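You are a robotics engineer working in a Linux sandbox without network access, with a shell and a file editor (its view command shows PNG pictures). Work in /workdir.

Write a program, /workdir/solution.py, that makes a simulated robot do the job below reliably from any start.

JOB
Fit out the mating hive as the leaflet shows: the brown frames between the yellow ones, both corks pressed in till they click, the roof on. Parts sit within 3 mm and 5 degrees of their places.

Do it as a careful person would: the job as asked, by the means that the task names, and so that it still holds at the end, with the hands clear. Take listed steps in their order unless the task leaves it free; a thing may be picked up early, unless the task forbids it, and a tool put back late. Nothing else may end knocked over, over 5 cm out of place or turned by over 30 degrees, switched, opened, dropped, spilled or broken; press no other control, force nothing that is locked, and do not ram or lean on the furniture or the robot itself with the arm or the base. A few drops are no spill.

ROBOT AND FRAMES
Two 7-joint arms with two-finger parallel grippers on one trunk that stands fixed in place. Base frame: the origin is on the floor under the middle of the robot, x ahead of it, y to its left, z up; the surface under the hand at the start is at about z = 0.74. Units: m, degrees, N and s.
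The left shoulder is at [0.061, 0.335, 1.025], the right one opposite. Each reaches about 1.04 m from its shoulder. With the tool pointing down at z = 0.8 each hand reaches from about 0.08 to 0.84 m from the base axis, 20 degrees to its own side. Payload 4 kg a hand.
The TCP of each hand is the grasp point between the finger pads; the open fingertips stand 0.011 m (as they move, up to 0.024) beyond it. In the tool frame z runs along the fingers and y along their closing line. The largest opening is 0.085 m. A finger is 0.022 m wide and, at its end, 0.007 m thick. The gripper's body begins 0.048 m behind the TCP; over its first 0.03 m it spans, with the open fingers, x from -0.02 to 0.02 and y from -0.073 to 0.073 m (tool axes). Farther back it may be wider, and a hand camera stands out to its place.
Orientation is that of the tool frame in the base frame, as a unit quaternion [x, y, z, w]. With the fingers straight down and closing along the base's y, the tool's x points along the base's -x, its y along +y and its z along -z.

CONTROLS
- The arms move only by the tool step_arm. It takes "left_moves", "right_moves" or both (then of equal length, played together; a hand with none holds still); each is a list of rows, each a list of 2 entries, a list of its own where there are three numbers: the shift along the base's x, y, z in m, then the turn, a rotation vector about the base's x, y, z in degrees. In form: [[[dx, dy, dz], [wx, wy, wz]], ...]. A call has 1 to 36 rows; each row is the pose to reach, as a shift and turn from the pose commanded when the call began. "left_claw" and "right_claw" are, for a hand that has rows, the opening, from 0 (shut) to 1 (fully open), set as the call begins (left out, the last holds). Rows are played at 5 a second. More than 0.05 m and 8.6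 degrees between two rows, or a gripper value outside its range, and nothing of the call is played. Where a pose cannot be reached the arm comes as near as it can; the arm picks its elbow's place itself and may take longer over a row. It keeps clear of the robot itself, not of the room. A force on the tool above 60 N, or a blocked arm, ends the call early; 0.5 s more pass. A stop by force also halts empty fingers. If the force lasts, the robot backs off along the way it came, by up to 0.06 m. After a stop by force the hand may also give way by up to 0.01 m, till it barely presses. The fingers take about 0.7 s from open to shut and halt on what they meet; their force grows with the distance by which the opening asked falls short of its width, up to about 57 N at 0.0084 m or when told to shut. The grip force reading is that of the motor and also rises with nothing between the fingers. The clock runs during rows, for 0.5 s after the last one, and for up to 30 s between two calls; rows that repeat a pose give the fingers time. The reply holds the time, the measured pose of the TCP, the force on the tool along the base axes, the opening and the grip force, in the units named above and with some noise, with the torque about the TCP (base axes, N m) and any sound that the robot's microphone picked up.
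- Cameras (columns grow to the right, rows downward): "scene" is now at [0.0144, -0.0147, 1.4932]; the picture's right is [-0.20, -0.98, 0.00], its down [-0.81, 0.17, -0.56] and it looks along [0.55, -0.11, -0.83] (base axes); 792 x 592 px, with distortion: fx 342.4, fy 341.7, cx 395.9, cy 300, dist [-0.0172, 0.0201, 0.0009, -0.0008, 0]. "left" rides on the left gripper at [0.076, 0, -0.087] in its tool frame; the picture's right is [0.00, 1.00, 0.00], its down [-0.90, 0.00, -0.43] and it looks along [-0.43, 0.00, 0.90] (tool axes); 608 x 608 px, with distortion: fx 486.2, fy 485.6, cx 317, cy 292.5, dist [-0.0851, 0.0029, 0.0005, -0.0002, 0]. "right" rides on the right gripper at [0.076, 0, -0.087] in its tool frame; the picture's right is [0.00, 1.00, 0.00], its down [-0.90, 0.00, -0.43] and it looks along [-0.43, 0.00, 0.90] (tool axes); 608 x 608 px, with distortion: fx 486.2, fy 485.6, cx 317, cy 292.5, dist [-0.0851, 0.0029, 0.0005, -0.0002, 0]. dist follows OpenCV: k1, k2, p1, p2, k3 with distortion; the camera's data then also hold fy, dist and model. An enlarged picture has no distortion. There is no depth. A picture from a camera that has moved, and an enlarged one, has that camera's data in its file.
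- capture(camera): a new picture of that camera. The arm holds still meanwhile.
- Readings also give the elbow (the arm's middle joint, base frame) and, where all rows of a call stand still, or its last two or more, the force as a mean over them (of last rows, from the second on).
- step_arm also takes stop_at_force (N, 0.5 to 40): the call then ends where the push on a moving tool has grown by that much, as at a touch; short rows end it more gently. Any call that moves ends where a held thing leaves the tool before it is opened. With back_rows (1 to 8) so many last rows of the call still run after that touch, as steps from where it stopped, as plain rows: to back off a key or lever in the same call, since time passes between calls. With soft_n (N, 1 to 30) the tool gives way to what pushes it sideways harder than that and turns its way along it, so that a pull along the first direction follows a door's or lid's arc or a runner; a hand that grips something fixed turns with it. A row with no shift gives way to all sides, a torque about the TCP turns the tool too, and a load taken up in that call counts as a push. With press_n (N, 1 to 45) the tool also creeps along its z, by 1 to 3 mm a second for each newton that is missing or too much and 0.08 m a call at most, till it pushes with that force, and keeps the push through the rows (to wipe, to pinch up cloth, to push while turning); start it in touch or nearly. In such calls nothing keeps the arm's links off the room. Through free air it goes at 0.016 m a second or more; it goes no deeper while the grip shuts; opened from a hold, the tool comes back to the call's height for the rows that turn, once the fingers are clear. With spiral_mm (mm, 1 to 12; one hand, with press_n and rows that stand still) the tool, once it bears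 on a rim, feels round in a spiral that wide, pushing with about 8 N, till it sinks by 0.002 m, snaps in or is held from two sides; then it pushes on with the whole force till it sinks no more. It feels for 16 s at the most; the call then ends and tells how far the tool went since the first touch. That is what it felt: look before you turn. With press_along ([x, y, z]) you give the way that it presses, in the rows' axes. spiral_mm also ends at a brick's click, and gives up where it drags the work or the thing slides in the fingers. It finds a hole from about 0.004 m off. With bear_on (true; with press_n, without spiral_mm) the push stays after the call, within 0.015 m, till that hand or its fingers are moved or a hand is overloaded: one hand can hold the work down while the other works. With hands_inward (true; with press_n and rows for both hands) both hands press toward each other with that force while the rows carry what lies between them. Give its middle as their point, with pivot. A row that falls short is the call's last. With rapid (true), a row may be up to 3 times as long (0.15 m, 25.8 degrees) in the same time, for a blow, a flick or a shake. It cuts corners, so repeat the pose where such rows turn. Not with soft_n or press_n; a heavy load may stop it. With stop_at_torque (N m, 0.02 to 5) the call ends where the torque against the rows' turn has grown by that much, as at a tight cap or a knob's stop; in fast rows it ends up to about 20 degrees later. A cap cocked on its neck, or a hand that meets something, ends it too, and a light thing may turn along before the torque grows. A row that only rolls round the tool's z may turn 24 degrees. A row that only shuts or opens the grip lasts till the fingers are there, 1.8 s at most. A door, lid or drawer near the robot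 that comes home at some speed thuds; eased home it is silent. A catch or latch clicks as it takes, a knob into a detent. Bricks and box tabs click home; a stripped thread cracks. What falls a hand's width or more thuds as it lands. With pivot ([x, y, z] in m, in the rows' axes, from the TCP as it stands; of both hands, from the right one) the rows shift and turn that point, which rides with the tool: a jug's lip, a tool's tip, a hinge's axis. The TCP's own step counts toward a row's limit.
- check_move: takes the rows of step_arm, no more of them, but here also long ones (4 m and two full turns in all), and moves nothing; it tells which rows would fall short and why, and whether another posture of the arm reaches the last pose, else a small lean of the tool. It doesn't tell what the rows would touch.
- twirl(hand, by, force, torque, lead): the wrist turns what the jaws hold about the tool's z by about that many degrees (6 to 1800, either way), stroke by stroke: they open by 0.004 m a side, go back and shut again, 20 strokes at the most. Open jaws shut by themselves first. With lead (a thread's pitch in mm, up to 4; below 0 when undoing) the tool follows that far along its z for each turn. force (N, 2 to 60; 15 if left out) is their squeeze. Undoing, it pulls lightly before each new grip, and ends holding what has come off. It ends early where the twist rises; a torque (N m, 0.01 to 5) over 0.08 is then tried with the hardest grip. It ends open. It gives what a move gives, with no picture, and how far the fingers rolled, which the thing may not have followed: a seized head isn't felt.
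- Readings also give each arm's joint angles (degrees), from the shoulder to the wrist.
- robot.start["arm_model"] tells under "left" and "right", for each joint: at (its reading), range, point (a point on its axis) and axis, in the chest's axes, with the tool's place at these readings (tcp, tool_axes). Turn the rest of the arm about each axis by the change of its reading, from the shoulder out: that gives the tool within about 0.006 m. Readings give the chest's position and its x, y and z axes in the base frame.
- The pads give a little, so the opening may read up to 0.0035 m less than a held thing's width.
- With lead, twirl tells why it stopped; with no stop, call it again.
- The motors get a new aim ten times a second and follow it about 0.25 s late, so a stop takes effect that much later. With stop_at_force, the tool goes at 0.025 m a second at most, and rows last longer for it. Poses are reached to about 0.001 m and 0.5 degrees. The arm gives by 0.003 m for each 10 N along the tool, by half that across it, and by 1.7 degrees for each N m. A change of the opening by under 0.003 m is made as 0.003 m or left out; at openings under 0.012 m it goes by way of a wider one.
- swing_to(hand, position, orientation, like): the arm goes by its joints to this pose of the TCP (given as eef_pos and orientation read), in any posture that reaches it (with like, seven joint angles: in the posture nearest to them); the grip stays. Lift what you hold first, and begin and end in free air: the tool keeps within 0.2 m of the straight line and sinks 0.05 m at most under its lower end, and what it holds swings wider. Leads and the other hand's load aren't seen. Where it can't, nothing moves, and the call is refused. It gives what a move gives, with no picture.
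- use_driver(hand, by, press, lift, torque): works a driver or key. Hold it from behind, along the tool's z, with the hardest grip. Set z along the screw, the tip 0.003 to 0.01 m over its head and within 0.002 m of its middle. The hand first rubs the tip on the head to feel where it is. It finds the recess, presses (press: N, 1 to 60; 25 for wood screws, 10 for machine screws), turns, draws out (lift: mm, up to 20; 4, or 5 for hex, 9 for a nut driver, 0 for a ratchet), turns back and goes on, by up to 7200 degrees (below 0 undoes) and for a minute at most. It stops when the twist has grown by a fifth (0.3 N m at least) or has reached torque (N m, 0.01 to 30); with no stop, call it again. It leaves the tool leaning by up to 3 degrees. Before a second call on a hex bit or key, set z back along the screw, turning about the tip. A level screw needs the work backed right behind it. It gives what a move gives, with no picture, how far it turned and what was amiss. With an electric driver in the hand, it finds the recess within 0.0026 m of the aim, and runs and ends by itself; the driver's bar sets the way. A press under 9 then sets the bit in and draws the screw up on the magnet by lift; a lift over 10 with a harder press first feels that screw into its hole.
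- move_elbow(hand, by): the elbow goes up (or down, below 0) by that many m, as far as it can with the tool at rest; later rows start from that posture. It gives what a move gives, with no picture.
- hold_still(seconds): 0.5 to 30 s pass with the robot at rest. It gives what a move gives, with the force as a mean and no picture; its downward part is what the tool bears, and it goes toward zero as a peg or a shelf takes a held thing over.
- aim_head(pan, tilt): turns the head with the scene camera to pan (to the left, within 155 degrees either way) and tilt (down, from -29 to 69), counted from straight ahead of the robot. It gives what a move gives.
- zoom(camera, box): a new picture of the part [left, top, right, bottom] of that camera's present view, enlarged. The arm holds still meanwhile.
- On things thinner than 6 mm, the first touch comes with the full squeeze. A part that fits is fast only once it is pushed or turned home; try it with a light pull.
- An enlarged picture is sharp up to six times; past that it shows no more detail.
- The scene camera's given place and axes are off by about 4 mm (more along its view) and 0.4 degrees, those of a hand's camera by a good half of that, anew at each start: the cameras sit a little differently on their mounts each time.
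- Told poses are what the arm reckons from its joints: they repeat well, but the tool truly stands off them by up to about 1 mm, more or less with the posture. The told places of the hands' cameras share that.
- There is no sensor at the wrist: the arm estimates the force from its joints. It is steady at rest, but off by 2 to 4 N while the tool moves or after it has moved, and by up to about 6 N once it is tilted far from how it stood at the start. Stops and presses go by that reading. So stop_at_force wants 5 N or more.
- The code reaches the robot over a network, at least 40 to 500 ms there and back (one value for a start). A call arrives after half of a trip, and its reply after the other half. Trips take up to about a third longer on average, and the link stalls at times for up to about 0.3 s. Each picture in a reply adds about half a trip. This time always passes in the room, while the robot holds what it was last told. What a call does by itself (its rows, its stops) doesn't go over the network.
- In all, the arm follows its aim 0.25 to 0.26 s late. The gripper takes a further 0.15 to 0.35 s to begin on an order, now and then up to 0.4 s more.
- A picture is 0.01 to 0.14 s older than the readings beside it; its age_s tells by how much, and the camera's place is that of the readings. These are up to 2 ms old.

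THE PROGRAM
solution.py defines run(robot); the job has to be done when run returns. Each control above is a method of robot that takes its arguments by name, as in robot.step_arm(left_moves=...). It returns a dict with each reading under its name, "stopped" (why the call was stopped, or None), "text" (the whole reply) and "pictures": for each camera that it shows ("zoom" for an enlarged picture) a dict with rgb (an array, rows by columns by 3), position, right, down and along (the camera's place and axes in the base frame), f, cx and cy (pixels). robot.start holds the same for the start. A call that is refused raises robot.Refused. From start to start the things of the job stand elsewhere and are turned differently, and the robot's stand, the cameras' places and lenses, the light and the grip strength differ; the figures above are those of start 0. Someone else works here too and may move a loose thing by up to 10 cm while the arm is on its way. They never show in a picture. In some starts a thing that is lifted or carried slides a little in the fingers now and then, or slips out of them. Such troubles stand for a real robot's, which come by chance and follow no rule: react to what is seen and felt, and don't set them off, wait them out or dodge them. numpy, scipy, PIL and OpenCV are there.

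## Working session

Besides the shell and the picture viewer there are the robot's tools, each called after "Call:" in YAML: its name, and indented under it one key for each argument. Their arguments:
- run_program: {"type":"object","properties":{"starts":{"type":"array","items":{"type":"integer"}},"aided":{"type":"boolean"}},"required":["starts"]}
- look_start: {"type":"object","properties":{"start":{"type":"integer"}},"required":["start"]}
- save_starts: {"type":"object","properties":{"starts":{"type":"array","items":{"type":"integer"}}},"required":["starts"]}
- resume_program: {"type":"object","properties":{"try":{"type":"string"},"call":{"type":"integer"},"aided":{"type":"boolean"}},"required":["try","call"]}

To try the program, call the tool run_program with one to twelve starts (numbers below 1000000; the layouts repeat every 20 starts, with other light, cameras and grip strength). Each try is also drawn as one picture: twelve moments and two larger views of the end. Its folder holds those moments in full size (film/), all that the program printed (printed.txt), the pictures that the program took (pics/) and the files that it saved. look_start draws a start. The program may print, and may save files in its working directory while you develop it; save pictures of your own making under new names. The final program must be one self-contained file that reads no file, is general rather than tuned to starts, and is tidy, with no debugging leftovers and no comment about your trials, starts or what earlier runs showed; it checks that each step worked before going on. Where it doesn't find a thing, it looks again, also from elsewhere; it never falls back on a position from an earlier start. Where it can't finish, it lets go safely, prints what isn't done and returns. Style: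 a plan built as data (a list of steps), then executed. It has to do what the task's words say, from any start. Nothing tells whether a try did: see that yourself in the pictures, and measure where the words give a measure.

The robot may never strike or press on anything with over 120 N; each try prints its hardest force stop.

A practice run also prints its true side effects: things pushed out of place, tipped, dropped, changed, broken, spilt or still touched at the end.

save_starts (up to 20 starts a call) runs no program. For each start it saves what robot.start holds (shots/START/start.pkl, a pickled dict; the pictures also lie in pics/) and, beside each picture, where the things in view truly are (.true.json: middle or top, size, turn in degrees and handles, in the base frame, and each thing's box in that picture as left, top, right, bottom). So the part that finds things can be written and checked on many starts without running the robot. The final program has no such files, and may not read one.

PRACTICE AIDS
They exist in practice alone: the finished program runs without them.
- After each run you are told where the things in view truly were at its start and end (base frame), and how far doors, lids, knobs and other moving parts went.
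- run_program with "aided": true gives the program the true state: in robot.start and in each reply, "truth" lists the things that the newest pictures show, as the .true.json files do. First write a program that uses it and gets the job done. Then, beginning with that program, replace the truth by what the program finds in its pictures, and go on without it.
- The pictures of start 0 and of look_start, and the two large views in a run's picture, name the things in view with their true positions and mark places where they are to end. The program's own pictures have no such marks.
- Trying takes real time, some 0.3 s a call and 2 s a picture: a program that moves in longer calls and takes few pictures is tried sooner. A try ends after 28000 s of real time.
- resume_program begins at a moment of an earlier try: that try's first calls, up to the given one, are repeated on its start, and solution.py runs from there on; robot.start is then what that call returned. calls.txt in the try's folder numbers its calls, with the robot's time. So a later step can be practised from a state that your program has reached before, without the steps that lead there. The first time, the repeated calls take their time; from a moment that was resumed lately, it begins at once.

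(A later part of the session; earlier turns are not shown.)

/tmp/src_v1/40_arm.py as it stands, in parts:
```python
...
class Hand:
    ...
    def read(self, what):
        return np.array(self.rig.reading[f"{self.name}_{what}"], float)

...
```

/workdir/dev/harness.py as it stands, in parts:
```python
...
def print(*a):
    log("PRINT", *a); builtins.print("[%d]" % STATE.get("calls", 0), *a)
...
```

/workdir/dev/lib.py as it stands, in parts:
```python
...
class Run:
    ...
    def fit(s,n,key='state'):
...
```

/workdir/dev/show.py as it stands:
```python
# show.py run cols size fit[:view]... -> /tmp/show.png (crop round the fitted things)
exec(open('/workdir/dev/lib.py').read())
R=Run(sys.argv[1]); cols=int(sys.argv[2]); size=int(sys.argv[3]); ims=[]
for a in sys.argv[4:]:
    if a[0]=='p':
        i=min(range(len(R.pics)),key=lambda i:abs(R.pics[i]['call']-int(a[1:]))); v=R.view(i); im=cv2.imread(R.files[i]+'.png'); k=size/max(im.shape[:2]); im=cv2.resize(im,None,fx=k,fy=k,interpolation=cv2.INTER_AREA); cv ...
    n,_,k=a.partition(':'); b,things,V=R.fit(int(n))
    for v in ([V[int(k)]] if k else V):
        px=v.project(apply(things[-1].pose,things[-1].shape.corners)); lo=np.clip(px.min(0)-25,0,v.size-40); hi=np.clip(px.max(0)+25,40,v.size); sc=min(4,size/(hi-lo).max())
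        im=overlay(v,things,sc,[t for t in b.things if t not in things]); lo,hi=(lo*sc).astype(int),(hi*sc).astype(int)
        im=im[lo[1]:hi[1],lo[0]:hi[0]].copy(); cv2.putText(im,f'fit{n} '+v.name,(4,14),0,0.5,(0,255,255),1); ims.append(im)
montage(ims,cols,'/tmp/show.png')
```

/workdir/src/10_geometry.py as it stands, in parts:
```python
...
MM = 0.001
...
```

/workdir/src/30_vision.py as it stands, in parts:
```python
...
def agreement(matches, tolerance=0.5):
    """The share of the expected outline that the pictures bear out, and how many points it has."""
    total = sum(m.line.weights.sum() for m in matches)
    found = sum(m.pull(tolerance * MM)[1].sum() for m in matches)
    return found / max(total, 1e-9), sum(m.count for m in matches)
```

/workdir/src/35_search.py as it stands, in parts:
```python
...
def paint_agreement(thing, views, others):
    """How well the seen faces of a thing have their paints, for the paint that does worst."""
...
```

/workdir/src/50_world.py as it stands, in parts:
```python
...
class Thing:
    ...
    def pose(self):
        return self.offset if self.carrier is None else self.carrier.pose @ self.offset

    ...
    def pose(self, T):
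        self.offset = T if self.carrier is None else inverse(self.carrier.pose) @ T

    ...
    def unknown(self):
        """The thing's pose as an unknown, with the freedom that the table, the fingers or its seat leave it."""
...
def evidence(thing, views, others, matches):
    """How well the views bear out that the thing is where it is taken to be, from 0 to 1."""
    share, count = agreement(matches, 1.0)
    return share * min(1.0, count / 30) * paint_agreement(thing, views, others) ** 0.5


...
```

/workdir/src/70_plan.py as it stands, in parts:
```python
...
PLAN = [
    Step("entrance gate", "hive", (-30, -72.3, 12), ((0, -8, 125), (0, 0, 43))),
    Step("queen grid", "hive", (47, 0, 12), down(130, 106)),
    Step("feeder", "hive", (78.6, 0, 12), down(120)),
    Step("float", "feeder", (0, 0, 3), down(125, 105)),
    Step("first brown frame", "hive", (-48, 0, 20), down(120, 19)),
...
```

```bash
cd /workdir && grep -v "^#" runs/011_start6/log.txt | awk '/===== float/{f=1} f{print; n++} n>75{exit}' | cut -c1-200
```

```text
===== float cpu 44
  > take float right cost 0.1 (0, 0, 94.5) tilt 0 strain 0.0 crowd 0.0 drop 0 swivel 0
   fit75 tol1.5 float 0.56 mv1.1/0.2 e(0.9,-0.3,-0.1)/-0.2
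   fit76 tol1.5 float 0.62 mv0.4/0.1 e(0.6,-0.4,-0.1)/-0.1
===== float cpu 45
  > put float right cost 0.1 (0, 0, 94.5) tilt 1 strain 0.0 crowd 0.0 drop 0 swivel 0
   fit77 tol1.5 float 0.64 mv0.6/0.5 e(0.4,0.2,0.7)/0.5 inhand(-0.3,-0.0,-0.3,-0.0,-0.3,0.4)
   fit78 tol1.5 hive 0.74 mv0.7/0.0 e(-0.0,0.5,0.5)/0.1 | feeder 0.40 mv0.9/0.4 e(0.6,0.9,0.0)/0.2
   fit79 tol4 hive 0.74 mv0.7/0.0 e(-0.0,0.5,0.6)/0.1 | feeder 0.42 mv0.8/0.2 e(0.7,0.6,0.0)/0.2
   fit80 tol0.8 hive 0.74 mv0.1/0.0 e(-0.0,0.5,0.5)/0.1 | feeder 0.40 mv0.2/0.3 e(0.7,0.8,-0.0)/0.2 | float 0.62 mv0.8/0.2 e(0.4,0.6,1.4)/0.5 inhand(0.3,-0.0,-1.0,-0.0,-0.5,0.4)
   fit81 tol1.5 float 0.58 mv0.8/0.2 e(0.1,-0.3,0.9)/0.0 inhand(-0.3,-0.1,-0.4,0.1,-0.3,0.4)
   fit82 tol1.5 hive 0.74 mv0.3/0.0 e(-0.1,0.2,0.7)/0.1 | feeder 0.46 mv0.7/0.5 e(0.5,0.2,0.2)/0.1
   fit83 tol4 hive 0.73 mv0.3/0.0 e(-0.1,0.2,0.7)/0.1 | feeder 0.43 mv0.5/0.3 e(0.6,0.4,0.2)/0.1
   fit84 tol0.8 hive 0.73 mv0.1/0.0 e(0.1,0.2,0.7)/0.1 | feeder 0.43 mv0.2/0.1 e(0.7,0.3,0.1)/0.1 | float 0.59 mv0.7/0.2 e(0.1,0.1,1.5)/0.0 inhand(0.2,-0.2,-1.0,0.1,-0.5,0.3)
   fit85 tol1.5 hive 0.74 mv0.2/0.0 e(-0.1,0.2,0.7)/0.1 | feeder 0.44 mv0.2/0.2 e(0.6,0.3,0.3)/0.2 | float 0.32 mv1.3/0.7 e(0.5,0.0,0.1)/0.3
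   fit86 tol4 hive 0.74 mv0.2/0.0 e(-0.1,0.2,0.7)/0.1 | feeder 0.44 mv0.2/0.2 e(0.6,0.3,0.3)/0.2 | float 0.31 mv1.3/0.7 e(0.5,0.0,0.2)/0.3
PRINT float: the float is not where it was
===== float cpu 48
   search87 at float 0.32 (497,-193,807) yaw 88 up(-0.00,-0.00,1.00) e(0.6,0.4,0.1)/0.4 0.1s
   search87 on_table float 0.00  3.0s
   search87 anyhow float 0.30 (490,-143,828) yaw 177 up(0.42,-0.19,-0.89) e(-5.6,50.0,21.2)/88.8 22.2s
   search88 at float 0.32 (496,-192,807) yaw 89 up(0.00,0.01,1.00) e(0.2,0.5,0.2)/1.0 0.1s
   search88 on_table float 0.00  2.9s
   search88 anyhow float 0.00  12.4s
   search89 on_table float 0.11 (766,-143,791) yaw 166 up(0.00,-0.00,-1.00) e(270.3,49.6,-16.0)/77.6 10.0s
   search90 at float 0.34 (497,-193,807) yaw 88 up(0.00,-0.00,1.00) e(0.9,0.3,-0.4)/0.3 0.1s
   search90 on_table float 0.00  2.7s
   search90 anyhow float 0.00  18.9s
   search91 at float 0.31 (496,-193,807) yaw 89 up(0.00,0.01,1.00) e(0.3,0.2,-0.2)/1.3 0.1s
   search91 on_table float 0.00  3.0s
   search91 anyhow float 0.16 (497,-178,817) yaw 86 up(-0.78,0.03,-0.63) e(0.9,14.7,10.1)/-1.9 12.9s
   search92 at float 0.00  0.0s
   search92 on_table float 0.16 (747,67,791) yaw -13 up(0.00,0.00,-1.00) e(251.4,259.8,-16.0)/79.1 2.7s
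   search92 anyhow float 0.19 (759,61,792) yaw 166 up(-0.26,-0.01,-0.97) e(263.0,253.7,-14.6)/77.7 19.9s
   search93 at float 0.38 (497,-193,806) yaw 88 up(-0.01,0.01,1.00) e(0.9,-0.4,-1.0)/0.2 0.1s
   search93 on_table float 0.18 (747,41,791) yaw 170 up(-0.00,0.00,-1.00) e(251.2,233.9,-16.0)/81.6 2.4s
   search93 anyhow float 0.28 (832,-48,925) yaw 7 up(-0.00,-0.00,1.00) e(335.6,145.3,118.5)/-81.4 17.5s
   search94 at float 0.35 (496,-193,807) yaw 89 up(-0.00,0.01,1.00) e(-0.0,0.3,0.2)/1.1 0.1s
   search94 on_table float 0.00  3.2s
   search94 anyhow float 0.00  13.6s
===== float cpu 196
   fit95 tol1.5 hive 0.74 mv0.9/0.1 e(-0.0,0.6,-0.1)/0.1 | feeder 0.47 mv0.8/0.3 e(0.6,0.7,-0.4)/0.2 | float 0.32 mv0.9/0.2 e(0.6,0.4,-0.5)/1.0
   fit96 tol4 hive 0.74 mv0.9/0.0 e(-0.0,0.6,-0.1)/0.1 | feeder 0.47 mv0.8/0.3 e(0.6,0.7,-0.4)/0.2 | float 0.32 mv0.9/0.2 e(0.6,0.4,-0.5)/1.0
PRINT float: the float is not where it was
===== float cpu 197
   search97 at float 0.33 (497,-193,807) yaw 88 up(0.00,-0.00,1.00) e(1.0,0.4,-0.4)/0.3 0.1s
   search97 on_table float 0.23 (460,-127,791) yaw 91 up(-0.00,-0.00,-1.00) e(-36.0,66.2,-16.0)/3.3 2.8s
   search97 anyhow float 0.29 (454,-123,834) yaw -2 up(-0.24,-0.03,-0.97) e(-42.0,70.4,27.4)/89.5 19.1s
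   search98 at float 0.30 (496,-193,807) yaw 89 up(0.00,0.01,1.00) e(0.2,0.3,-0.1)/0.6 0.1s
   search98 on_table float 0.12 (512,-179,791) yaw 170 up(0.00,0.00,-1.00) e(15.9,13.9,-16.0)/81.9 2.9s
   search98 anyhow float 0.12 (499,-168,863) yaw 93 up(-0.70,-0.08,-0.71) e(3.0,25.5,56.1)/4.6 12.4s
   search99 on_table float 0.00  9.6s
   search100 at float 0.33 (497,-193,807) yaw 88 up(-0.00,-0.00,1.00) e(0.9,0.2,-0.3)/-0.2 0.1s
   search100 on_table float 0.27 (455,-127,791) yaw 93 up(-0.00,-0.00,-1.00) e(-41.2,66.4,-16.0)/4.9 2.8s
   search100 anyhow float 0.28 (491,-38,798) yaw -90 up(-0.03,0.38,-0.92) e(-4.6,154.5,-9.5)/2.1 18.0s
   search101 at float 0.30 (496,-193,807) yaw 89 up(-0.00,0.01,1.00) e(0.1,0.2,0.1)/1.4 0.1s
   search101 on_table float 0.13 (507,-178,791) yaw -3 up(-0.00,0.00,-1.00) e(10.7,15.1,-16.0)/89.2 3.1s
   search101 anyhow float 0.17 (500,-166,872) yaw -88 up(0.67,0.09,-0.74) e(3.6,26.5,65.3)/4.2 12.2s
   search102 at float 0.00  0.0s
   search102 on_table float 0.16 (747,66,791) yaw 167 up(-0.00,-0.00,-1.00) e(251.1,259.4,-16.0)/78.8 2.2s
   search102 anyhow float 0.19 (758,61,793) yaw 166 up(-0.26,-0.01,-0.97) e(262.5,253.8,-14.2)/77.9 17.2s
   search103 at float 0.14 (761,60,793) yaw 165 up(-0.30,-0.01,-0.95) e(264.9,253.3,-14.0)/77.3 0.1s
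   search103 on_table float 0.15 (774,48,791) yaw -7 up(0.00,-0.00,-1.00) e(278.3,241.1,-16.0)/85.1 2.8s
   search103 anyhow float 0.22 (779,65,754) yaw 66 up(0.96,0.25,-0.11) e(282.8,258.0,-52.6)/-21.9 11.2s
   search104 at float 0.37 (497,-193,806) yaw 88 up(0.00,0.01,1.00) e(1.1,0.0,-1.4)/0.2 0.0s
   search104 on_table float 0.18 (747,41,791) yaw 170 up(-0.00,0.00,-1.00) e(251.2,233.7,-16.0)/81.7 2.2s
   search104 anyhow float 0.28 (834,-48,919) yaw 7 up(-0.02,0.04,1.00) e(338.2,145.2,112.2)/-81.4 17.5s
   search105 at float 0.35 (496,-193,807) yaw 89 up(0.00,0.01,1.00) e(0.3,0.2,-0.1)/1.1 0.1s
   search105 on_table float 0.13 (509,-178,791) yaw 174 up(0.00,0.00,-1.00) e(13.4,14.7,-16.0)/86.0 3.0s
   search105 anyhow float 0.16 (500,-166,869) yaw 93 up(-0.69,-0.09,-0.71) e(4.0,27.0,62.4)/5.2 12.3s
===== float cpu 349
   fit106 tol1.5 hive 0.74 mv0.3/0.0 e(-0.0,0.4,0.1)/0.1 | feeder 0.47 mv0.4/0.2 e(0.6,0.3,-0.3)/0.1 | float 0.33 mv0.3/0.3 e(0.6,0.2,-0.2)/1.0
   fit107 tol4 hive 0.74 mv0.3/0.0 e(-0.0,0.4,0.1)/0.1 | feeder 0.47 mv0.4/0.2 e(0.6,0.3,-0.3)/0.1 | float 0.33 mv0.3/0.3 e(0.6,0.2,-0.2)/1.0
PRINT float: the float is not where it was
===== float cpu 350
   search108 at float 0.32 (497,-193,807) yaw 88 up(0.00,-0.00,1.00) e(0.8,0.4,-0.0)/-0.3 0.1s
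```

```bash
cd /workdir && export OMP_NUM_THREADS=1 OPENBLAS_NUM_THREADS=1 && python3 dev/show.py 011_start6 3 520 85 95:0 2>&1 | tail -3; grep -v "^#" runs/011_start2/log.txt | awk '/===== float/{f=1} f{print; n++} n>48{exit}' | cut -c1-200
```

```text
===== float cpu 46
  > take float left cost 0.9 (0, 0, 94.5) tilt 20 strain 0.0 crowd 0.0 drop 0 swivel 0
   fit96 tol1.5 float 0.49 mv1.1/0.4 e(1.3,0.9,-0.1)/-0.8
   fit97 tol4 float 0.49 mv1.1/0.4 e(1.3,0.9,-0.1)/-0.8
   search98 on_table float 0.50 (410,356,791) yaw -122 up(-0.00,0.00,1.00) e(1.3,0.8,-0.1)/-0.7 0.3s
   fit99 tol1.5 float 0.59 mv1.1/0.2 e(0.8,0.0,-0.5)/-0.6
===== float cpu 47
  > put float left cost 0.8 (0, 0, 94.5) tilt 19 strain 0.5 crowd 0.4 drop 0 swivel 0
   fit100 tol1.5 float 0.56 mv5.3/6.7 e(0.9,0.5,-0.1)/-0.5 inhand(2.3,0.2,4.8,-2.0,0.1,-6.4)
   fit101 tol1.5 hive 0.73 mv0.4/0.0 e(1.2,0.7,-0.3)/-0.1 | feeder 0.37 mv0.2/0.3 e(0.6,0.2,-0.5)/-0.4
   fit102 tol4 hive 0.73 mv0.4/0.0 e(1.2,0.7,-0.3)/-0.1 | feeder 0.36 mv0.2/0.3 e(0.6,0.2,-0.5)/-0.4
   fit103 tol0.8 hive 0.73 mv0.2/0.0 e(1.0,0.6,-0.2)/-0.1 | feeder 0.37 mv0.2/0.0 e(0.4,0.2,-0.5)/-0.4 | float 0.56 mv0.3/0.1 e(0.9,0.6,0.2)/-0.4 inhand(2.4,0.2,4.5,-2.1,0.1,-6.4)
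   fit104 tol1.5 float 0.55 mv0.2/0.2 e(0.8,0.5,-0.0)/-1.2 inhand(2.3,0.3,4.5,-2.0,-0.1,-6.3)
   fit105 tol1.5 hive 0.72 mv0.2/0.0 e(1.2,0.5,-0.3)/-0.1 | feeder 0.38 mv0.3/0.0 e(0.6,0.1,-0.5)/-0.4
   fit106 tol4 hive 0.72 mv0.2/0.0 e(1.2,0.5,-0.3)/-0.1 | feeder 0.38 mv0.3/0.0 e(0.6,0.1,-0.5)/-0.4
   fit107 tol0.8 hive 0.73 mv0.3/0.0 e(0.9,0.6,-0.2)/-0.1 | feeder 0.38 mv0.3/0.0 e(0.4,0.1,-0.4)/-0.4 | float 0.54 mv0.1/0.1 e(0.8,0.4,-0.0)/-1.2 inhand(2.1,0.2,4.5,-2.0,0.0,-6.2)
   fit108 tol1.5 float 0.58 mv0.2/0.2 e(1.1,0.6,0.5)/-1.3 inhand(2.4,0.2,4.4,-1.9,-0.2,-6.2)
   fit109 tol1.5 hive 0.72 mv0.3/0.0 e(1.1,0.7,-0.1)/-0.1 | feeder 0.36 mv0.2/0.1 e(0.5,0.3,-0.4)/-0.4
   fit110 tol4 hive 0.72 mv0.2/0.0 e(1.1,0.7,-0.1)/-0.1 | feeder 0.36 mv0.2/0.2 e(0.4,0.3,-0.4)/-0.4
   fit111 tol0.8 hive 0.72 mv0.3/0.0 e(0.8,0.7,-0.1)/-0.1 | feeder 0.37 mv0.3/0.0 e(0.2,0.4,-0.3)/-0.4 | float 0.57 mv0.1/0.1 e(1.2,0.5,0.5)/-1.3 inhand(2.2,0.2,4.5,-2.0,-0.1,-6.2)
   fit112 tol1.5 hive 0.72 mv0.3/0.0 e(1.0,0.5,0.0)/-0.1 | feeder 0.46 mv0.3/0.2 e(0.4,0.2,-0.3)/-0.4 | float 0.30 mv1.1/0.3 e(0.5,0.0,-0.5)/-1.5
   fit113 tol4 hive 0.72 mv0.3/0.0 e(1.0,0.5,0.0)/-0.1 | feeder 0.46 mv0.3/0.2 e(0.4,0.2,-0.3)/-0.4 | float 0.30 mv1.1/0.3 e(0.5,0.0,-0.5)/-1.5
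PRINT float: the float is not where it was
===== float cpu 50
   search114 at float 0.38 (614,-58,808) yaw 82 up(-0.01,-0.01,1.00) e(-1.4,0.5,1.2)/1.3 0.1s
   search114 on_table float 0.00  2.4s
   search114 anyhow float 0.25 (614,-41,826) yaw -91 up(0.58,0.20,-0.79) e(-1.3,17.9,19.0)/7.8 18.9s
   search115 at float 0.30 (615,-58,807) yaw 81 up(0.01,-0.01,1.00) e(-0.2,0.8,0.2)/0.4 0.1s
   search115 on_table float 0.00  2.9s
   search115 anyhow float 0.00  14.9s
   search116 on_table float 0.15 (759,-69,753) yaw -0 up(-0.99,0.00,-0.11) e(144.2,-10.3,-54.5)/-81.2 9.2s
   search117 at float 0.30 (615,-59,806) yaw 79 up(-0.00,0.01,1.00) e(-0.2,0.3,-0.6)/-1.6 0.1s
   search117 on_table float 0.00  2.6s
   search117 anyhow float 0.18 (596,-35,816) yaw -165 up(-0.14,-0.79,-0.60) e(-19.5,24.1,9.0)/-66.2 19.6s
   search118 at float 0.27 (615,-58,806) yaw 79 up(0.01,0.01,1.00) e(-0.3,0.7,-0.5)/-2.1 0.1s
   search118 on_table float 0.00  2.9s
   search118 anyhow float 0.00  12.6s
   search119 at float 0.00  0.0s
   search119 on_table float 0.22 (801,365,791) yaw -1 up(0.00,0.00,-1.00) e(185.6,424.4,-16.0)/-81.7 2.6s
   search119 anyhow float 0.00  19.8s
   search120 at float 0.18 (801,364,789) yaw -3 up(0.00,0.02,-1.00) e(186.3,423.5,-17.7)/-84.1 0.1s
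   search120 on_table float 0.18 (786,339,791) yaw 176 up(-0.00,-0.00,-1.00) e(171.1,397.7,-16.0)/-85.0 3.1s
   search120 anyhow float 0.13 (778,372,794) yaw 175 up(-0.01,-0.00,-1.00) e(162.9,431.1,-12.6)/-85.7 12.9s
   search121 at float 0.35 (614,-58,807) yaw 80 up(-0.00,0.01,1.00) e(-1.2,0.8,0.1)/-1.1 0.1s
   search121 on_table float 0.23 (878,-20,791) yaw -6 up(-0.00,0.00,-1.00) e(263.3,38.7,-16.0)/-87.0 2.5s
   search121 anyhow float 0.24 (880,-23,788) yaw -3 up(-0.03,0.07,-1.00) e(265.5,35.6,-19.3)/-83.5 19.7s
   search122 at float 0.31 (614,-58,807) yaw 81 up(0.00,0.01,1.00) e(-0.6,0.8,-0.2)/0.0 0.1s
   search122 on_table float 0.00  2.9s
   search122 anyhow float 0.00  13.8s
```

View /tmp/show.png

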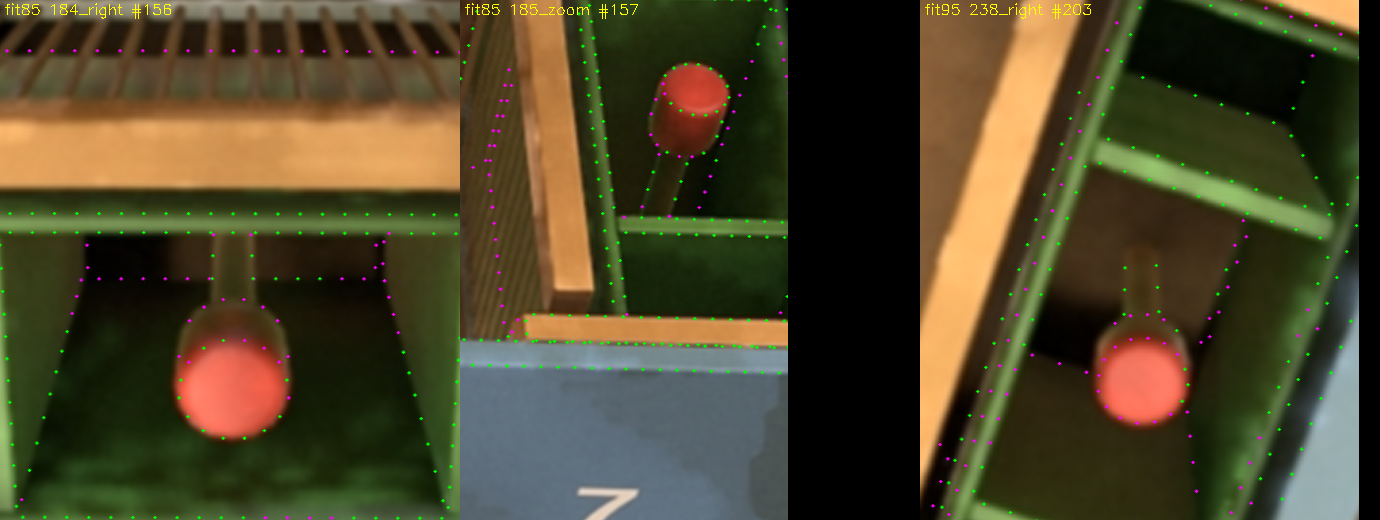

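```bash
cd /workdir && export OMP_NUM_THREADS=1 OPENBLAS_NUM_THREADS=1 && cat > dev/t_evid.py <<'EOF'
# evidence of parts at their seats: present (inspect fits) and absent (same kind of views, the part not yet there)
exec(open('/workdir/dev/lib.py').read())
from collections import defaultdict
res=defaultdict(lambda:([],[]))
def parts(b,p,V):
    rest=[t for t in b.things if t is not p]
    m=fit([p],V,[p.unknown()],rest,(4,2,1,0.5,0.3))
    sh,c=agreement(m,1.0); return evidence(p,V,rest,m),sh,paint_agreement(p,V,rest),c
for run in sys.argv[1:]:
    R=Run(run)
    for st in PLAN:
        idx=[i for i,F in enumerate(R.fits) if 'patch' not in F and F['names'][-1]==st.part and any(n==st.part and c==st.base for n,T,c,l in F['state'])]
        if not idx: continue
        b,things,V=R.fit(idx[0]); p=things[-1]; res[st.part][0].append(parts(b,p,V))
        # absent: the last inspection of the previous step
        prev=[i for i,F in enumerate(R.fits[:idx[0]]) if 'patch' not in F and F['names'][0]=='hive' and len(F['views'])>1 and not any(c in('left','right') for n,T,c,l in F['state'])]
        if prev:
            b,things,V=R.fit(prev[-1]); th={t.name:t for t in b.things}; p=th[st.part]; p.carrier=th[st.base]; p.offset=pose(np.array(st.place)*MM)
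            res[st.part][1].append(parts(b,p,V))
for n,(a,z) in res.items():
    print(n[:14].ljust(14),'there',' '.join('%.2f(%.2f,%.2f)'%x[:3] for x in a),'| absent',' '.join('%.2f(%.2f,%.2f)'%x[:3] for x in z))
EOF
python3 dev/t_evid.py 011_start6 011_start14 011_start0 011_start2 2>&1 | tail -14 | cut -c1-250
```

```text
Traceback (most recent call last):
  File "/workdir/dev/t_evid.py", line 18, in <module>
    b,things,V=R.fit(prev[-1]); th={t.name:t for t in b.things}; p=th[st.part]; p.carrier=th[st.base]; p.offset=pose(np.array(st.place)*MM)
                                                                   ~~^^^^^^^^^
KeyError: 'entrance gate'
```

```bash
cd /workdir && grep -n "" runs/011_start14/log.txt | awk -F: '/===== entrance/{f=1} f{print; n++} n>150{exit}' | cut -c1-190 | grep -v "swing_to"
```

```text
43:===== entrance gate cpu 33
44:  > slide frame holder left cost 5.0 (-15, -66, 112) tilt 0 strain 0.1 crowd 0.0 drop 0 swivel 0
45:#44 t114 L n1 d(0.0,0.0,0.0) claw=0.28 at(649,21,1087) err(-0.3,0.1,0.1) 0.1deg F(1,-2,0) gap23.7
46:#45 t117 L n11 d(-73.6,219.2,-70.8)  at(575,241,1017) err(-0.3,0.2,0.5) 0.3deg F(1,-0,0) gap23.7 j(0,32,-17,70,9,79,74)
47:   fit28 tol1.5 frame holder 0.61 mv1.0/0.3 e(2.1,0.9,0.4)/0.1
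48:#48 t127 L n36 d(0.8,0.1,-123.6) force=8.0 at(576,241,892) err(-0.0,-0.2,-0.5) 0.1deg F(-1,1,0) gap23.7 j(1,38,-14,83,10,60,72)
49:#49 t128 L n1 d(0.0,0.0,-1.4) force=8.0 at(576,241,892) err(-0.3,-0.1,0.6) 0.1deg F(-1,1,0) gap23.7
50:   fit29 tol1.5 frame holder 0.56 mv0.7/0.0 e(1.4,0.5,0.5)/0.1
51:#52 t134 L n16 d(-0.5,-0.3,-25.0) force=8.0 at(575,240,866) err(-0.2,0.1,-0.3) 0.1deg F(-0,1,-0) gap23.7
52:#53 t136 L n1 d(0.0,0.0,0.0) claw=0.0 at(575,240,866) err(-0.3,0.1,-0.1) 0.1deg F(-1,0,-0) gap12.0
53:#54 t140 L n17 d(-29.3,19.1,0.0) force=25 at(546,260,866) err(0.2,0.2,-0.1) 0.2deg F(2,-1,0) gap12.0
54:#55 t141 L n1 d(0.0,0.0,0.0) claw=0.28 at(546,260,866) err(-0.2,0.5,-0.2) 0.2deg F(0,1,-0) gap23.7
55:#56 t143 L n3 d(-0.1,-0.0,25.0)  at(546,259,891) err(-0.2,-0.2,0.2) 0.1deg F(-0,1,0) gap23.7
56:#57 t145 L n9 d(0.0,0.0,80.0)  at(545,260,971) err(-0.7,0.6,0.1) 0.1deg F(1,0,-1) gap23.7
57:   fit30 tol1.5 frame holder 0.52 mv0.2/0.3 e(1.6,0.8,0.4)/-0.2
58:   fit31 tol4 frame holder 0.52 mv0.2/0.3 e(1.6,0.8,0.4)/-0.2
59:   search32 on_table frame holder 0.49 (607,274,802) yaw 90 up(-0.00,-0.00,1.00) e(-4.3,30.5,0.2)/-0.1 1.6s
60:===== entrance gate cpu 38
61:  > take entrance gate left cost 5.0 (0, -2, 30) tilt 16 strain 0.8 crowd 0.0 drop 0 swivel 0
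62:#61 t151 L n1 d(0.0,0.0,0.0) claw=0.71 at(545,260,971) err(-0.6,0.5,-0.6) 0.1deg F(1,0,-1) gap60.8
63:#62 t154 L n9 d(225.7,-117.8,-54.7)  at(771,141,916) err(-0.2,-0.5,-0.0) 0.3deg F(-1,1,1) gap60.8 j(10,56,-6,43,-3,67,29)
64:   fit33 tol1.5 entrance gate 0.82 mv0.9/0.2 e(2.5,1.0,0.8)/0.3
65:#65 t164 L n36 d(-0.8,0.4,-123.2) force=8.0 at(770,142,793) err(0.1,-0.0,0.0) 0.3deg F(0,2,2) gap60.8 j(9,62,-6,52,-3,51,31)
66:#66 t165 L n1 d(-0.0,0.0,-1.5) force=8.0 at(770,142,792) err(-0.1,-0.4,0.3) 0.3deg F(-0,2,1) gap60.8
67:   fit34 tol1.5 entrance gate 0.85 mv0.3/0.1 e(2.2,0.8,0.9)/0.2
68:#69 t171 L n16 d(5.1,-4.7,-24.1) force=8.0 at(776,138,768) err(0.1,0.1,-0.3) 0.3deg F(-1,0,0) gap60.8
69:#70 t173 L n1 d(0.0,0.0,0.0) claw=0.0 at(776,138,768) err(-0.0,0.2,-0.0) 0.3deg F(-1,0,0) gap49.9
70:#71 t175 L n7 d(0.0,0.0,40.0)  at(776,138,809) err(0.4,0.5,1.3) 0.2deg F(0,0,1) gap49.9
71:===== entrance gate cpu 39
72:  > hand_over
73:#72 t178 L n23 d(-325.6,-110.1,67.8)  at(717,118,927) err(267.3,90.6,51.5) 111.1deg F(-1,-1,0) gap0.0 j(13,52,-3,49,-7,70,5) STOP stopped in row 8 (left hand): the held thing left the too
74:PRINT entrance gate: the left hand did not get where it should (stopped in row 8 (left hand): the held thing left the tool; the commanded pose is now the measured one)
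75:===== entrance gate cpu 39
76:#73 t182 L n19 d(-437.3,431.7,192.8)  at(280,550,1120) err(-0.5,-0.3,0.3) 0.3deg F(-0,-0,0) gap0.0 j(-24,-1,21,94,0,87,25)
78:#76 t189 L n17 d(390.1,-419.0,6.9)  at(670,131,1127) err(0.3,0.0,-0.2) 0.4deg F(-0,2,0) gap0.0 j(14,26,-8,66,5,61,-3)
79:#77 t191 L n1 d(0.0,0.0,0.0) claw=1.0 at(670,131,1127) err(-0.1,0.2,-0.4) 0.3deg F(0,2,0) gap85.3
80:   search35 at entrance gate 0.00  0.1s
81:   search35 on_table entrance gate 0.34 (705,44,771) yaw -15 up(-0.00,0.01,-1.00) e(2.6,0.4,-0.3)/0.2 2.2s
82:   search35 anyhow entrance gate 0.38 (705,44,769) yaw -15 up(-0.00,0.00,-1.00) e(2.8,0.5,-2.0)/0.2 37.0s
83:#80 t226 L n8 d(21.3,-91.9,-186.3)  at(692,39,941) err(0.3,0.7,0.1) 0.1deg F(-1,1,1) gap85.3 j(35,50,8,53,10,66,-56)
84:   search36 at entrance gate 0.43 (704,44,770) yaw -15 up(0.00,0.00,-1.00) e(2.3,0.5,-1.4)/0.3 0.1s
85:   search36 on_table entrance gate 0.41 (704,45,771) yaw -15 up(0.00,0.01,-1.00) e(2.3,0.5,-0.3)/0.3 2.9s
86:   search36 anyhow entrance gate 0.43 (704,44,770) yaw -15 up(0.00,0.00,-1.00) e(2.3,0.5,-1.5)/0.3 16.6s
87:===== entrance gate cpu 98
88:  > slide hive right cost 4.8 (0, -66, 118) tilt 0 strain 0.0 crowd 0.0 drop 0 swivel 0
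89:#83 t257 L n20 d(-411.2,511.1,179.3)  at(279,550,1120) err(-0.6,0.2,0.0) 0.3deg F(-0,0,0) gap85.3 j(-14,-2,31,94,1,87,24)
91:#85 t261 R n1 d(0.0,0.0,0.0) claw=0.28 at(280,-550,1120) err(0.1,0.3,0.0) 0.0deg F(-0,-0,1) gap23.9
92:#86 t265 R n16 d(283.9,461.0,-104.0)  at(564,-89,1016) err(0.4,0.3,-0.4) 0.3deg F(-0,-2,-0) gap23.9 j(17,37,-17,61,10,83,-126)
93:   fit37 tol1.5 hive 0.67 mv1.0/0.1 e(-0.2,-0.1,-0.1)/0.2
94:#89 t275 R n36 d(-0.6,-0.6,-123.5) force=8.0 at(563,-90,892) err(-0.1,0.2,-0.3) 0.3deg F(0,-0,0) gap23.9 j(16,42,-16,75,12,64,-128)
95:#90 t276 R n1 d(0.0,-0.0,-1.4) force=8.0 at(563,-90,891) err(0.1,0.2,0.6) 0.4deg F(-0,-0,0) gap23.9
96:   fit38 tol1.5 hive 0.67 mv0.5/0.0 e(0.1,0.1,0.1)/0.3
97:#93 t282 R n16 d(0.3,0.2,-24.9) force=8.0 at(563,-90,866) err(0.1,-0.1,-0.2) 0.5deg F(1,-1,1) gap23.9
98:#94 t284 R n1 d(0.0,0.0,0.0) claw=0.0 at(563,-90,866) err(-0.3,0.0,0.1) 0.4deg F(-0,-2,1) gap12.0
99:#95 t289 R n25 d(19.8,-67.1,0.0) force=25 at(583,-156,866) err(-0.1,0.8,-0.3) 0.2deg F(1,3,0) gap12.0
100:#96 t291 R n1 d(0.0,0.0,0.0) claw=0.28 at(583,-157,867) err(0.3,-0.5,0.7) 0.2deg F(-0,0,-0) gap23.7
101:#97 t292 R n3 d(0.1,0.1,25.0)  at(583,-157,892) err(0.2,0.1,0.6) 0.1deg F(-0,-1,-0) gap23.7
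102:#98 t295 R n9 d(0.0,0.0,80.0)  at(583,-157,971) err(-0.1,-0.2,-0.2) 0.2deg F(0,-0,0) gap23.7
103:   fit39 tol1.5 hive 0.71 mv0.5/0.3 e(-0.3,-0.1,-0.0)/-0.6
104:===== entrance gate cpu 103
105:  > take entrance gate left cost 4.8 (-17, -2, 28) tilt 15 strain 1.0 crowd 0.0 drop 0 swivel 0
106:#102 t302 R n15 d(-303.2,-393.3,148.7)  at(280,-550,1120) err(0.1,0.1,0.3) 0.2deg F(0,-1,-1) gap23.7 j(-54,0,-9,93,-0,87,25)
108:#104 t306 L n1 d(0.0,0.0,0.0) claw=0.19 at(280,550,1120) err(0.2,0.1,0.1) 0.4deg F(0,1,1) gap15.6
109:#105 t310 L n19 d(395.5,-506.8,-181.5)  at(675,43,938) err(-0.2,-0.3,-0.5) 0.4deg F(-1,1,1) gap15.6 j(26,45,1,61,2,60,-12)
110:   fit40 tol1.5 entrance gate 0.71 mv0.2/0.2 e(2.4,0.6,-0.0)/0.5
111:#108 t320 L n36 d(0.1,0.0,-123.4) force=8.0 at(675,44,815) err(-0.3,0.5,-0.3) 0.4deg F(-2,2,2) gap15.6 j(27,52,2,70,2,43,-13)
112:#109 t321 L n1 d(0.1,-0.1,-1.4) force=8.0 at(676,43,814) err(0.0,0.4,0.6) 0.2deg F(-1,2,1) gap15.6
113:   fit41 tol1.5 entrance gate 0.74 mv0.7/0.1 e(1.7,0.6,0.3)/0.5
114:#112 t327 L n16 d(5.5,-1.9,-24.0) force=8.0 at(681,41,790) err(-0.1,0.1,-0.1) 0.3deg F(0,2,1) gap15.6
115:#113 t328 L n1 d(0.0,0.0,0.0) claw=0.0 at(681,41,790) err(-0.1,0.1,0.1) 0.2deg F(0,2,1) gap3.9
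116:#114 t331 L n7 d(0.0,0.0,40.0)  at(681,41,830) err(0.2,-0.3,0.1) 0.2deg F(1,1,-1) gap3.9
117:===== entrance gate cpu 104
118:  > hand_over
119:#115 t336 L n22 d(-144.4,2.4,137.8)  at(537,43,967) err(0.3,-0.2,-0.1) 0.2deg F(2,-2,-1) gap3.9 j(-12,52,-16,100,-77,73,-68)
120:   fit42 tol1.5 entrance gate 0.61 mv0.4/0.4 e(0.3,0.1,-1.1)/-0.4 inhand(-0.1,-0.1,-0.5,-0.4,-0.0,-0.1)
121:#119 t340 L n1 d(0.1,-0.4,-0.2)  at(537,43,968) err(0.3,0.1,0.5) 0.4deg F(1,-2,-2) gap3.9
122:#120 t341 R n1 d(0.0,0.0,0.0) claw=0.31 at(280,-550,1120) err(0.4,0.0,-0.3) 0.0deg F(0,-1,-0) gap26.8
123:#121 t345 R n16 d(240.8,453.1,-145.4)  at(520,-97,975) err(-0.2,0.2,-0.1) 0.2deg F(2,-1,-3) gap26.8 j(-29,55,-31,102,-63,66,20)
124:#122 t346 R n3 d(-0.3,49.4,-7.6)  at(521,-47,967) err(0.5,0.3,-0.6) 0.3deg F(4,-1,-2) gap26.8
125:   fit43 tol1.5 entrance gate 0.58 mv1.2/0.7 e(0.4,-0.8,-0.5)/-0.6 inhand(-0.8,-0.5,0.5,0.2,-0.1,0.1)
126:#127 t354 R n17 d(-0.3,28.8,-3.2) force=8.0 at(521,-25,964) err(0.7,-6.5,0.6) 0.4deg F(3,-2,-1) gap26.8 STOP stopped in row 17 (right hand): the force on the tool changed by as much as w
127:#128 t356 R n5 d(-0.8,-79.0,12.8)  at(519,-105,978) err(-0.6,-1.0,0.6) 0.4deg F(2,-0,-2) gap26.8
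128:PRINT entrance gate: the hands met
129:===== entrance gate cpu 104
130:  > hand_over
131:#129 t360 R n16 d(-239.9,-445.7,142.6)  at(279,-551,1120) err(-0.7,-0.7,0.0) 0.0deg F(1,0,0) gap26.8 j(-52,-0,-7,93,0,87,25)
133:   fit44 tol1.5 entrance gate 0.61 mv1.2/0.6 e(0.7,-0.0,-0.9)/0.1 inhand(-0.0,-0.1,-0.4,-0.4,0.0,-0.1)
134:#134 t365 L n1 d(-0.1,0.0,-0.0)  at(538,47,966) err(1.6,3.9,-1.2) 0.5deg F(0,-1,-1) gap3.9
135:#135 t366 L n1 d(-1.6,-3.9,1.2)  at(537,43,968) err(0.1,-0.2,0.6) 0.2deg F(0,-1,-0) gap3.9
136:#136 t367 R n1 d(0.0,0.0,0.0) claw=0.31 at(280,-550,1120) err(0.0,0.1,0.0) 0.0deg F(1,0,-0) gap26.8
137:#137 t371 R n16 d(240.9,453.6,-144.9)  at(521,-96,975) err(0.2,0.5,0.0) 0.3deg F(2,-1,-2) gap26.8 j(-24,52,-23,102,-68,72,22)
138:#138 t372 R n3 d(-0.3,49.3,-7.6)  at(521,-47,967) err(0.6,0.5,0.0) 0.3deg F(2,-2,-2) gap26.8
139:   fit45 tol1.5 entrance gate 0.59 mv1.0/0.6 e(0.0,-0.8,0.2)/0.1 inhand(-0.8,-0.4,0.1,0.2,-0.2,0.0)
140:#143 t380 R n17 d(-0.4,28.7,-3.6) force=8.0 at(521,-24,965) err(1.2,-5.2,1.1) 0.6deg F(3,-1,-2) gap26.8 STOP stopped in row 17 (right hand): the force on the tool changed by as much as w
141:#144 t382 R n5 d(-0.6,-78.9,13.3)  at(519,-103,979) err(-1.2,-0.6,0.6) 0.4deg F(3,-1,-2) gap26.8
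142:PRINT entrance gate: the hands met
143:===== entrance gate cpu 105
144:  > hand_over
145:#145 t387 R n16 d(-240.4,-447.2,141.8)  at(279,-550,1120) err(-1.2,-0.5,-0.1) 0.5deg F(-1,-1,-1) gap26.8 j(-44,-0,1,93,0,88,25)
147:#147 t390 L n7 d(-3.8,-0.6,8.6)  at(534,48,975) err(1.3,5.4,-0.9) 0.5deg F(1,-2,-1) gap3.9
148:#148 t391 L n1 d(-1.3,-5.4,0.9)  at(533,43,975) err(0.4,-0.1,-1.1) 0.3deg F(0,-2,-1) gap3.9
149:   fit46 tol1.5 entrance gate 0.64 mv1.2/0.9 e(0.4,0.2,-0.8)/-0.5 inhand(0.2,0.0,-0.3,-0.4,0.4,-0.2)
150:#152 t394 L n1 d(0.0,-0.3,0.2)  at(534,43,976) err(0.4,0.3,-0.1) 0.3deg F(1,-4,-2) gap3.9
151:#153 t395 R n1 d(0.0,0.0,0.0) claw=0.31 at(280,-550,1120) err(0.0,0.0,-0.1) 0.0deg F(-0,-2,-0) gap26.8
152:#154 t399 R n16 d(240.1,452.8,-147.7)  at(520,-97,972) err(-0.2,0.3,0.1) 0.2deg F(2,-1,-1) gap26.8 j(-26,54,-26,102,-67,70,58)
153:#155 t401 R n3 d(0.0,49.5,-6.3)  at(520,-47,966) err(0.2,0.5,0.1) 0.2deg F(2,-2,-2) gap26.8
154:   fit47 tol1.5 entrance gate 0.64 mv1.6/0.9 e(0.1,-0.2,0.5)/0.5 inhand(-1.4,-0.1,-0.1,-0.2,-0.4,0.0)
155:#160 t409 R n18 d(-0.3,29.7,-2.0) force=8.0 at(520,-26,965) err(0.3,-8.2,0.6) 0.5deg F(3,-1,-2) gap26.8 STOP stopped in row 17 (right hand): the force on the tool changed by as much as w
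156:#161 t411 R n5 d(-1.0,-79.2,10.9)  at(518,-106,976) err(-0.8,-0.9,0.1) 0.2deg F(2,-1,-2) gap26.8
157:PRINT entrance gate: the hands met
158:===== entrance gate cpu 105
159:  > hand_over
160:#162 t415 R n16 d(-238.9,-444.6,144.4)  at(279,-550,1121) err(-0.9,0.0,1.1) 0.3deg F(0,-0,0) gap26.8 j(-45,-0,1,93,-0,87,25)
162:#164 t418 L n7 d(3.5,1.3,-8.5)  at(538,49,966) err(1.7,5.0,-1.2) 0.5deg F(0,-2,-1) gap3.9
163:#165 t420 L n1 d(-1.7,-5.0,1.2)  at(537,44,967) err(0.1,-0.0,-0.6) 0.1deg F(1,-1,-1) gap3.9
164:   fit48 tol1.5 entrance gate 0.60 mv1.5/0.5 e(-0.0,-0.5,-0.9)/-0.5 inhand(-0.0,-0.1,-0.5,-0.4,0.0,-0.1)
165:#169 t423 L n1 d(0.2,-0.4,-0.1)  at(537,44,967) err(-0.1,0.4,-0.4) 0.4deg F(1,-1,-1) gap3.9
166:#170 t424 R n1 d(0.0,0.0,0.0) claw=0.31 at(280,-550,1120) err(0.0,-0.1,0.2) 0.0deg F(0,-1,-0) gap26.8
167:#171 t428 R n16 d(240.3,453.3,-144.6)  at(520,-96,975) err(-0.2,0.5,0.5) 0.4deg F(2,-1,-2) gap26.8 j(-24,52,-23,101,-68,72,22)
168:#172 t430 R n3 d(-0.3,49.3,-7.7)  at(520,-47,968) err(-0.3,0.5,0.4) 0.2deg F(2,-2,-3) gap26.8
169:   fit49 tol1.5 entrance gate 0.59 mv1.0/0.6 e(0.2,-0.2,-0.0)/-0.2 inhand(-0.8,-0.4,-0.0,0.2,-0.2,0.0)
170:#177 t438 R n17 d(0.1,29.3,-4.0) force=8.0 at(520,-19,964) err(-0.6,-0.7,0.9) 0.2deg F(0,-4,-1) gap26.8
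171:#178 t439 R n1 d(0.0,0.0,0.0) claw=0.0 at(520,-18,964) err(-0.7,0.5,1.0) 0.3deg F(0,-3,-0) gap14.0
172:#179 t440 L n1 d(0.0,0.0,0.0) claw=0.19 at(537,43,967) err(-0.2,-0.3,-0.4) 0.1deg F(1,-3,0) gap16.1
173:#180 t442 L n5 d(0.8,69.1,11.0)  at(538,113,978) err(-0.0,1.0,0.2) 0.1deg F(1,-1,-2) gap16.1
174:#181 t447 L n18 d(-257.5,437.4,142.0)  at(280,550,1120) err(-0.1,0.4,-0.5) 0.3deg F(0,1,0) gap16.1 j(-49,-0,-4,93,0,87,25)
176:===== entrance gate cpu 106
177:  > put entrance gate right cost 1.4 (0, -15, 53) tilt 10 strain 0.8 crowd 0.6 drop 0 swivel 0
178:#183 t452 R n14 d(32.3,-106.0,-16.0)  at(552,-124,948) err(-0.0,0.1,0.7) 0.3deg F(0,-0,0) gap14.0 j(29,29,6,87,2,55,-29)
179:   fit50 tol1.5 entrance gate 0.71 mv1.9/0.4 e(-0.2,0.2,0.3)/0.3 inhand(1.4,-0.1,1.1,0.1,0.4,0.2)
180:   fit51 tol1.5 hive 0.73 mv0.5/0.0 e(0.1,0.0,-0.2)/-0.6
181:   fit52 tol0.8 hive 0.73 mv0.1/0.0 e(0.1,-0.1,-0.2)/-0.6 | entrance gate 0.71 mv0.1/0.0 e(-0.3,0.2,0.3)/0.3 inhand(1.4,-0.1,1.2,0.1,0.4,0.2)
182:#187 t462 R n30 d(6.9,-0.5,-81.4) force=8.0 at(559,-125,866) err(-0.2,-0.2,-0.2) 0.3deg F(-0,-1,1) gap14.0
183:   fit53 tol1.5 entrance gate 0.67 mv0.4/0.3 e(-0.5,0.6,-0.3)/0.4 inhand(1.2,0.0,1.3,-0.1,0.1,0.0)
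184:   fit54 tol1.5 hive 0.72 mv0.4/0.0 e(0.1,0.3,-0.1)/-0.6
185:   fit55 tol0.8 hive 0.72 mv0.1/0.0 e(0.0,0.2,-0.1)/-0.6 | entrance gate 0.66 mv0.3/0.4 e(-0.5,0.8,-0.4)/0.4 inhand(1.1,-0.0,1.4,0.3,0.3,0.1)
186:#191 t469 R n21 d(0.2,0.4,-43.0) force=8.0 at(559,-124,824) err(-0.1,0.1,0.4) 0.2deg F(0,-1,1) gap14.0
187:#192 t470 R n1 d(0.0,0.0,0.0) claw=0.21 at(559,-124,824) err(-0.2,0.1,0.2) 0.1deg F(0,-1,0) gap17.9
188:#193 t473 R n9 d(0.0,0.0,80.0)  at(559,-124,903) err(-0.2,-0.3,-0.2) 0.3deg F(-0,-1,-1) gap17.7
189:   fit56 tol1.5 hive 0.72 mv0.2/0.1 e(0.1,0.1,-0.2)/-0.7 | entrance gate 0.53 mv1.4/1.9 e(-0.4,0.7,-0.7)/-0.8
190:   fit57 tol4 hive 0.72 mv0.2/0.1 e(0.1,0.1,-0.2)/-0.7 | entrance gate 0.53 mv1.4/1.9 e(-0.4,0.7,-0.7)/-0.8
191:===== done entrance gate True miss 1.4 mm 1.9 deg
192:===== queen grid cpu 107
193:  > slide hive right cost 1.4 (0, -66, 118) tilt 0 strain 0.0 crowd 0.0 drop 0 swivel 0
```

```bash
cd /workdir && export OMP_NUM_THREADS=1 OPENBLAS_NUM_THREADS=1 && python3 dev/show.py 011_start14 3 600 p125 p126 p118 2>&1 | tail -3; sed -i "s/p=th\[st.part\]; p.carrier/p=th.get(st.part) or Thing(st.part,KINDS[st.part]); p.carrier/" dev/t_evid.py; python3 dev/t_evid.py 011_start6 011_start14 011_start0 011_start2 2>&1 | tail -14 | cut -c1-250
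```

```text
entrance gate  there 0.47(0.54,0.76) 0.53(0.59,0.81) 0.49(0.53,0.85) 0.44(0.51,0.74) | absent 0.01(0.05,0.07) 0.01(0.05,0.03) 0.01(0.02,0.10) 0.01(0.02,0.13)
queen grid     there 0.76(0.77,0.99) 0.65(0.67,0.94) 0.72(0.72,0.99) 0.78(0.78,0.99) | absent 0.14(0.26,0.53) 0.21(0.22,0.96) 0.10(0.12,0.61) 0.38(0.39,0.95)
feeder         there 0.47(0.54,0.73) 0.44(0.52,0.74) 0.52(0.56,0.86) 0.43(0.51,0.70) | absent 0.00(0.04,0.01) 0.00(0.03,0.01) 0.00(0.03,0.01) 0.00(0.04,0.01)
float          there 0.32(0.39,0.66) 0.40(0.52,0.58) 0.36(0.44,0.66) 0.31(0.40,0.59) | absent 0.00(0.04,0.00) 0.00(0.04,0.00) 0.00(0.05,0.00) 0.00(0.01,0.00)
first brown fr there 0.85(0.87,0.96) 0.85(0.86,0.96) 0.80(0.81,0.97) 0.75(0.83,0.82) | absent 0.08(0.10,0.59) 0.10(0.14,0.53) 0.02(0.02,0.57) 0.05(0.06,0.66)
second brown f there 0.76(0.81,0.90) 0.78(0.80,0.95) 0.73(0.81,0.81) 0.72(0.78,0.84) | absent 0.03(0.04,0.56) 0.09(0.11,0.57) 0.03(0.04,0.67) 0.05(0.06,0.69)
first yellow f there 0.73(0.74,0.96) 0.67(0.69,0.95) 0.58(0.63,0.85) 0.68(0.72,0.89) | absent 0.01(0.06,0.04) 0.03(0.12,0.06) 0.01(0.05,0.06) 0.01(0.08,0.04)
second yellow  there 0.56(0.61,0.83) 0.57(0.61,0.87) 0.51(0.58,0.78) 0.64(0.66,0.93) | absent 0.02(0.08,0.08) 0.03(0.10,0.09) 0.03(0.08,0.11) 0.03(0.08,0.17)
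crown board    there 0.79(0.80,0.99) 0.77(0.79,0.94) 0.76(0.76,0.99) 0.78(0.79,0.98) | absent 0.15(0.19,0.62) 0.19(0.26,0.57) 0.17(0.21,0.63) 0.15(0.19,0.63)
first cork     there 0.63(0.65,0.93) 0.71(0.74,0.93) 0.64(0.66,0.92) 0.69(0.72,0.92) | absent 0.02(0.03,0.52) 0.03(0.04,0.49) 0.08(0.12,0.49) 0.10(0.14,0.49)
second cork    there 0.68(0.70,0.94) 0.64(0.67,0.91) 0.60(0.63,0.90) 0.68(0.71,0.92) | absent 0.01(0.01,0.54) 0.11(0.13,0.64) 0.00(0.00,0.52) 0.00(0.01,0.57)
roof           there 0.64(0.66,0.93) 0.63(0.64,0.96) | absent 0.02(0.06,0.11) 0.01(0.06,0.07)
```

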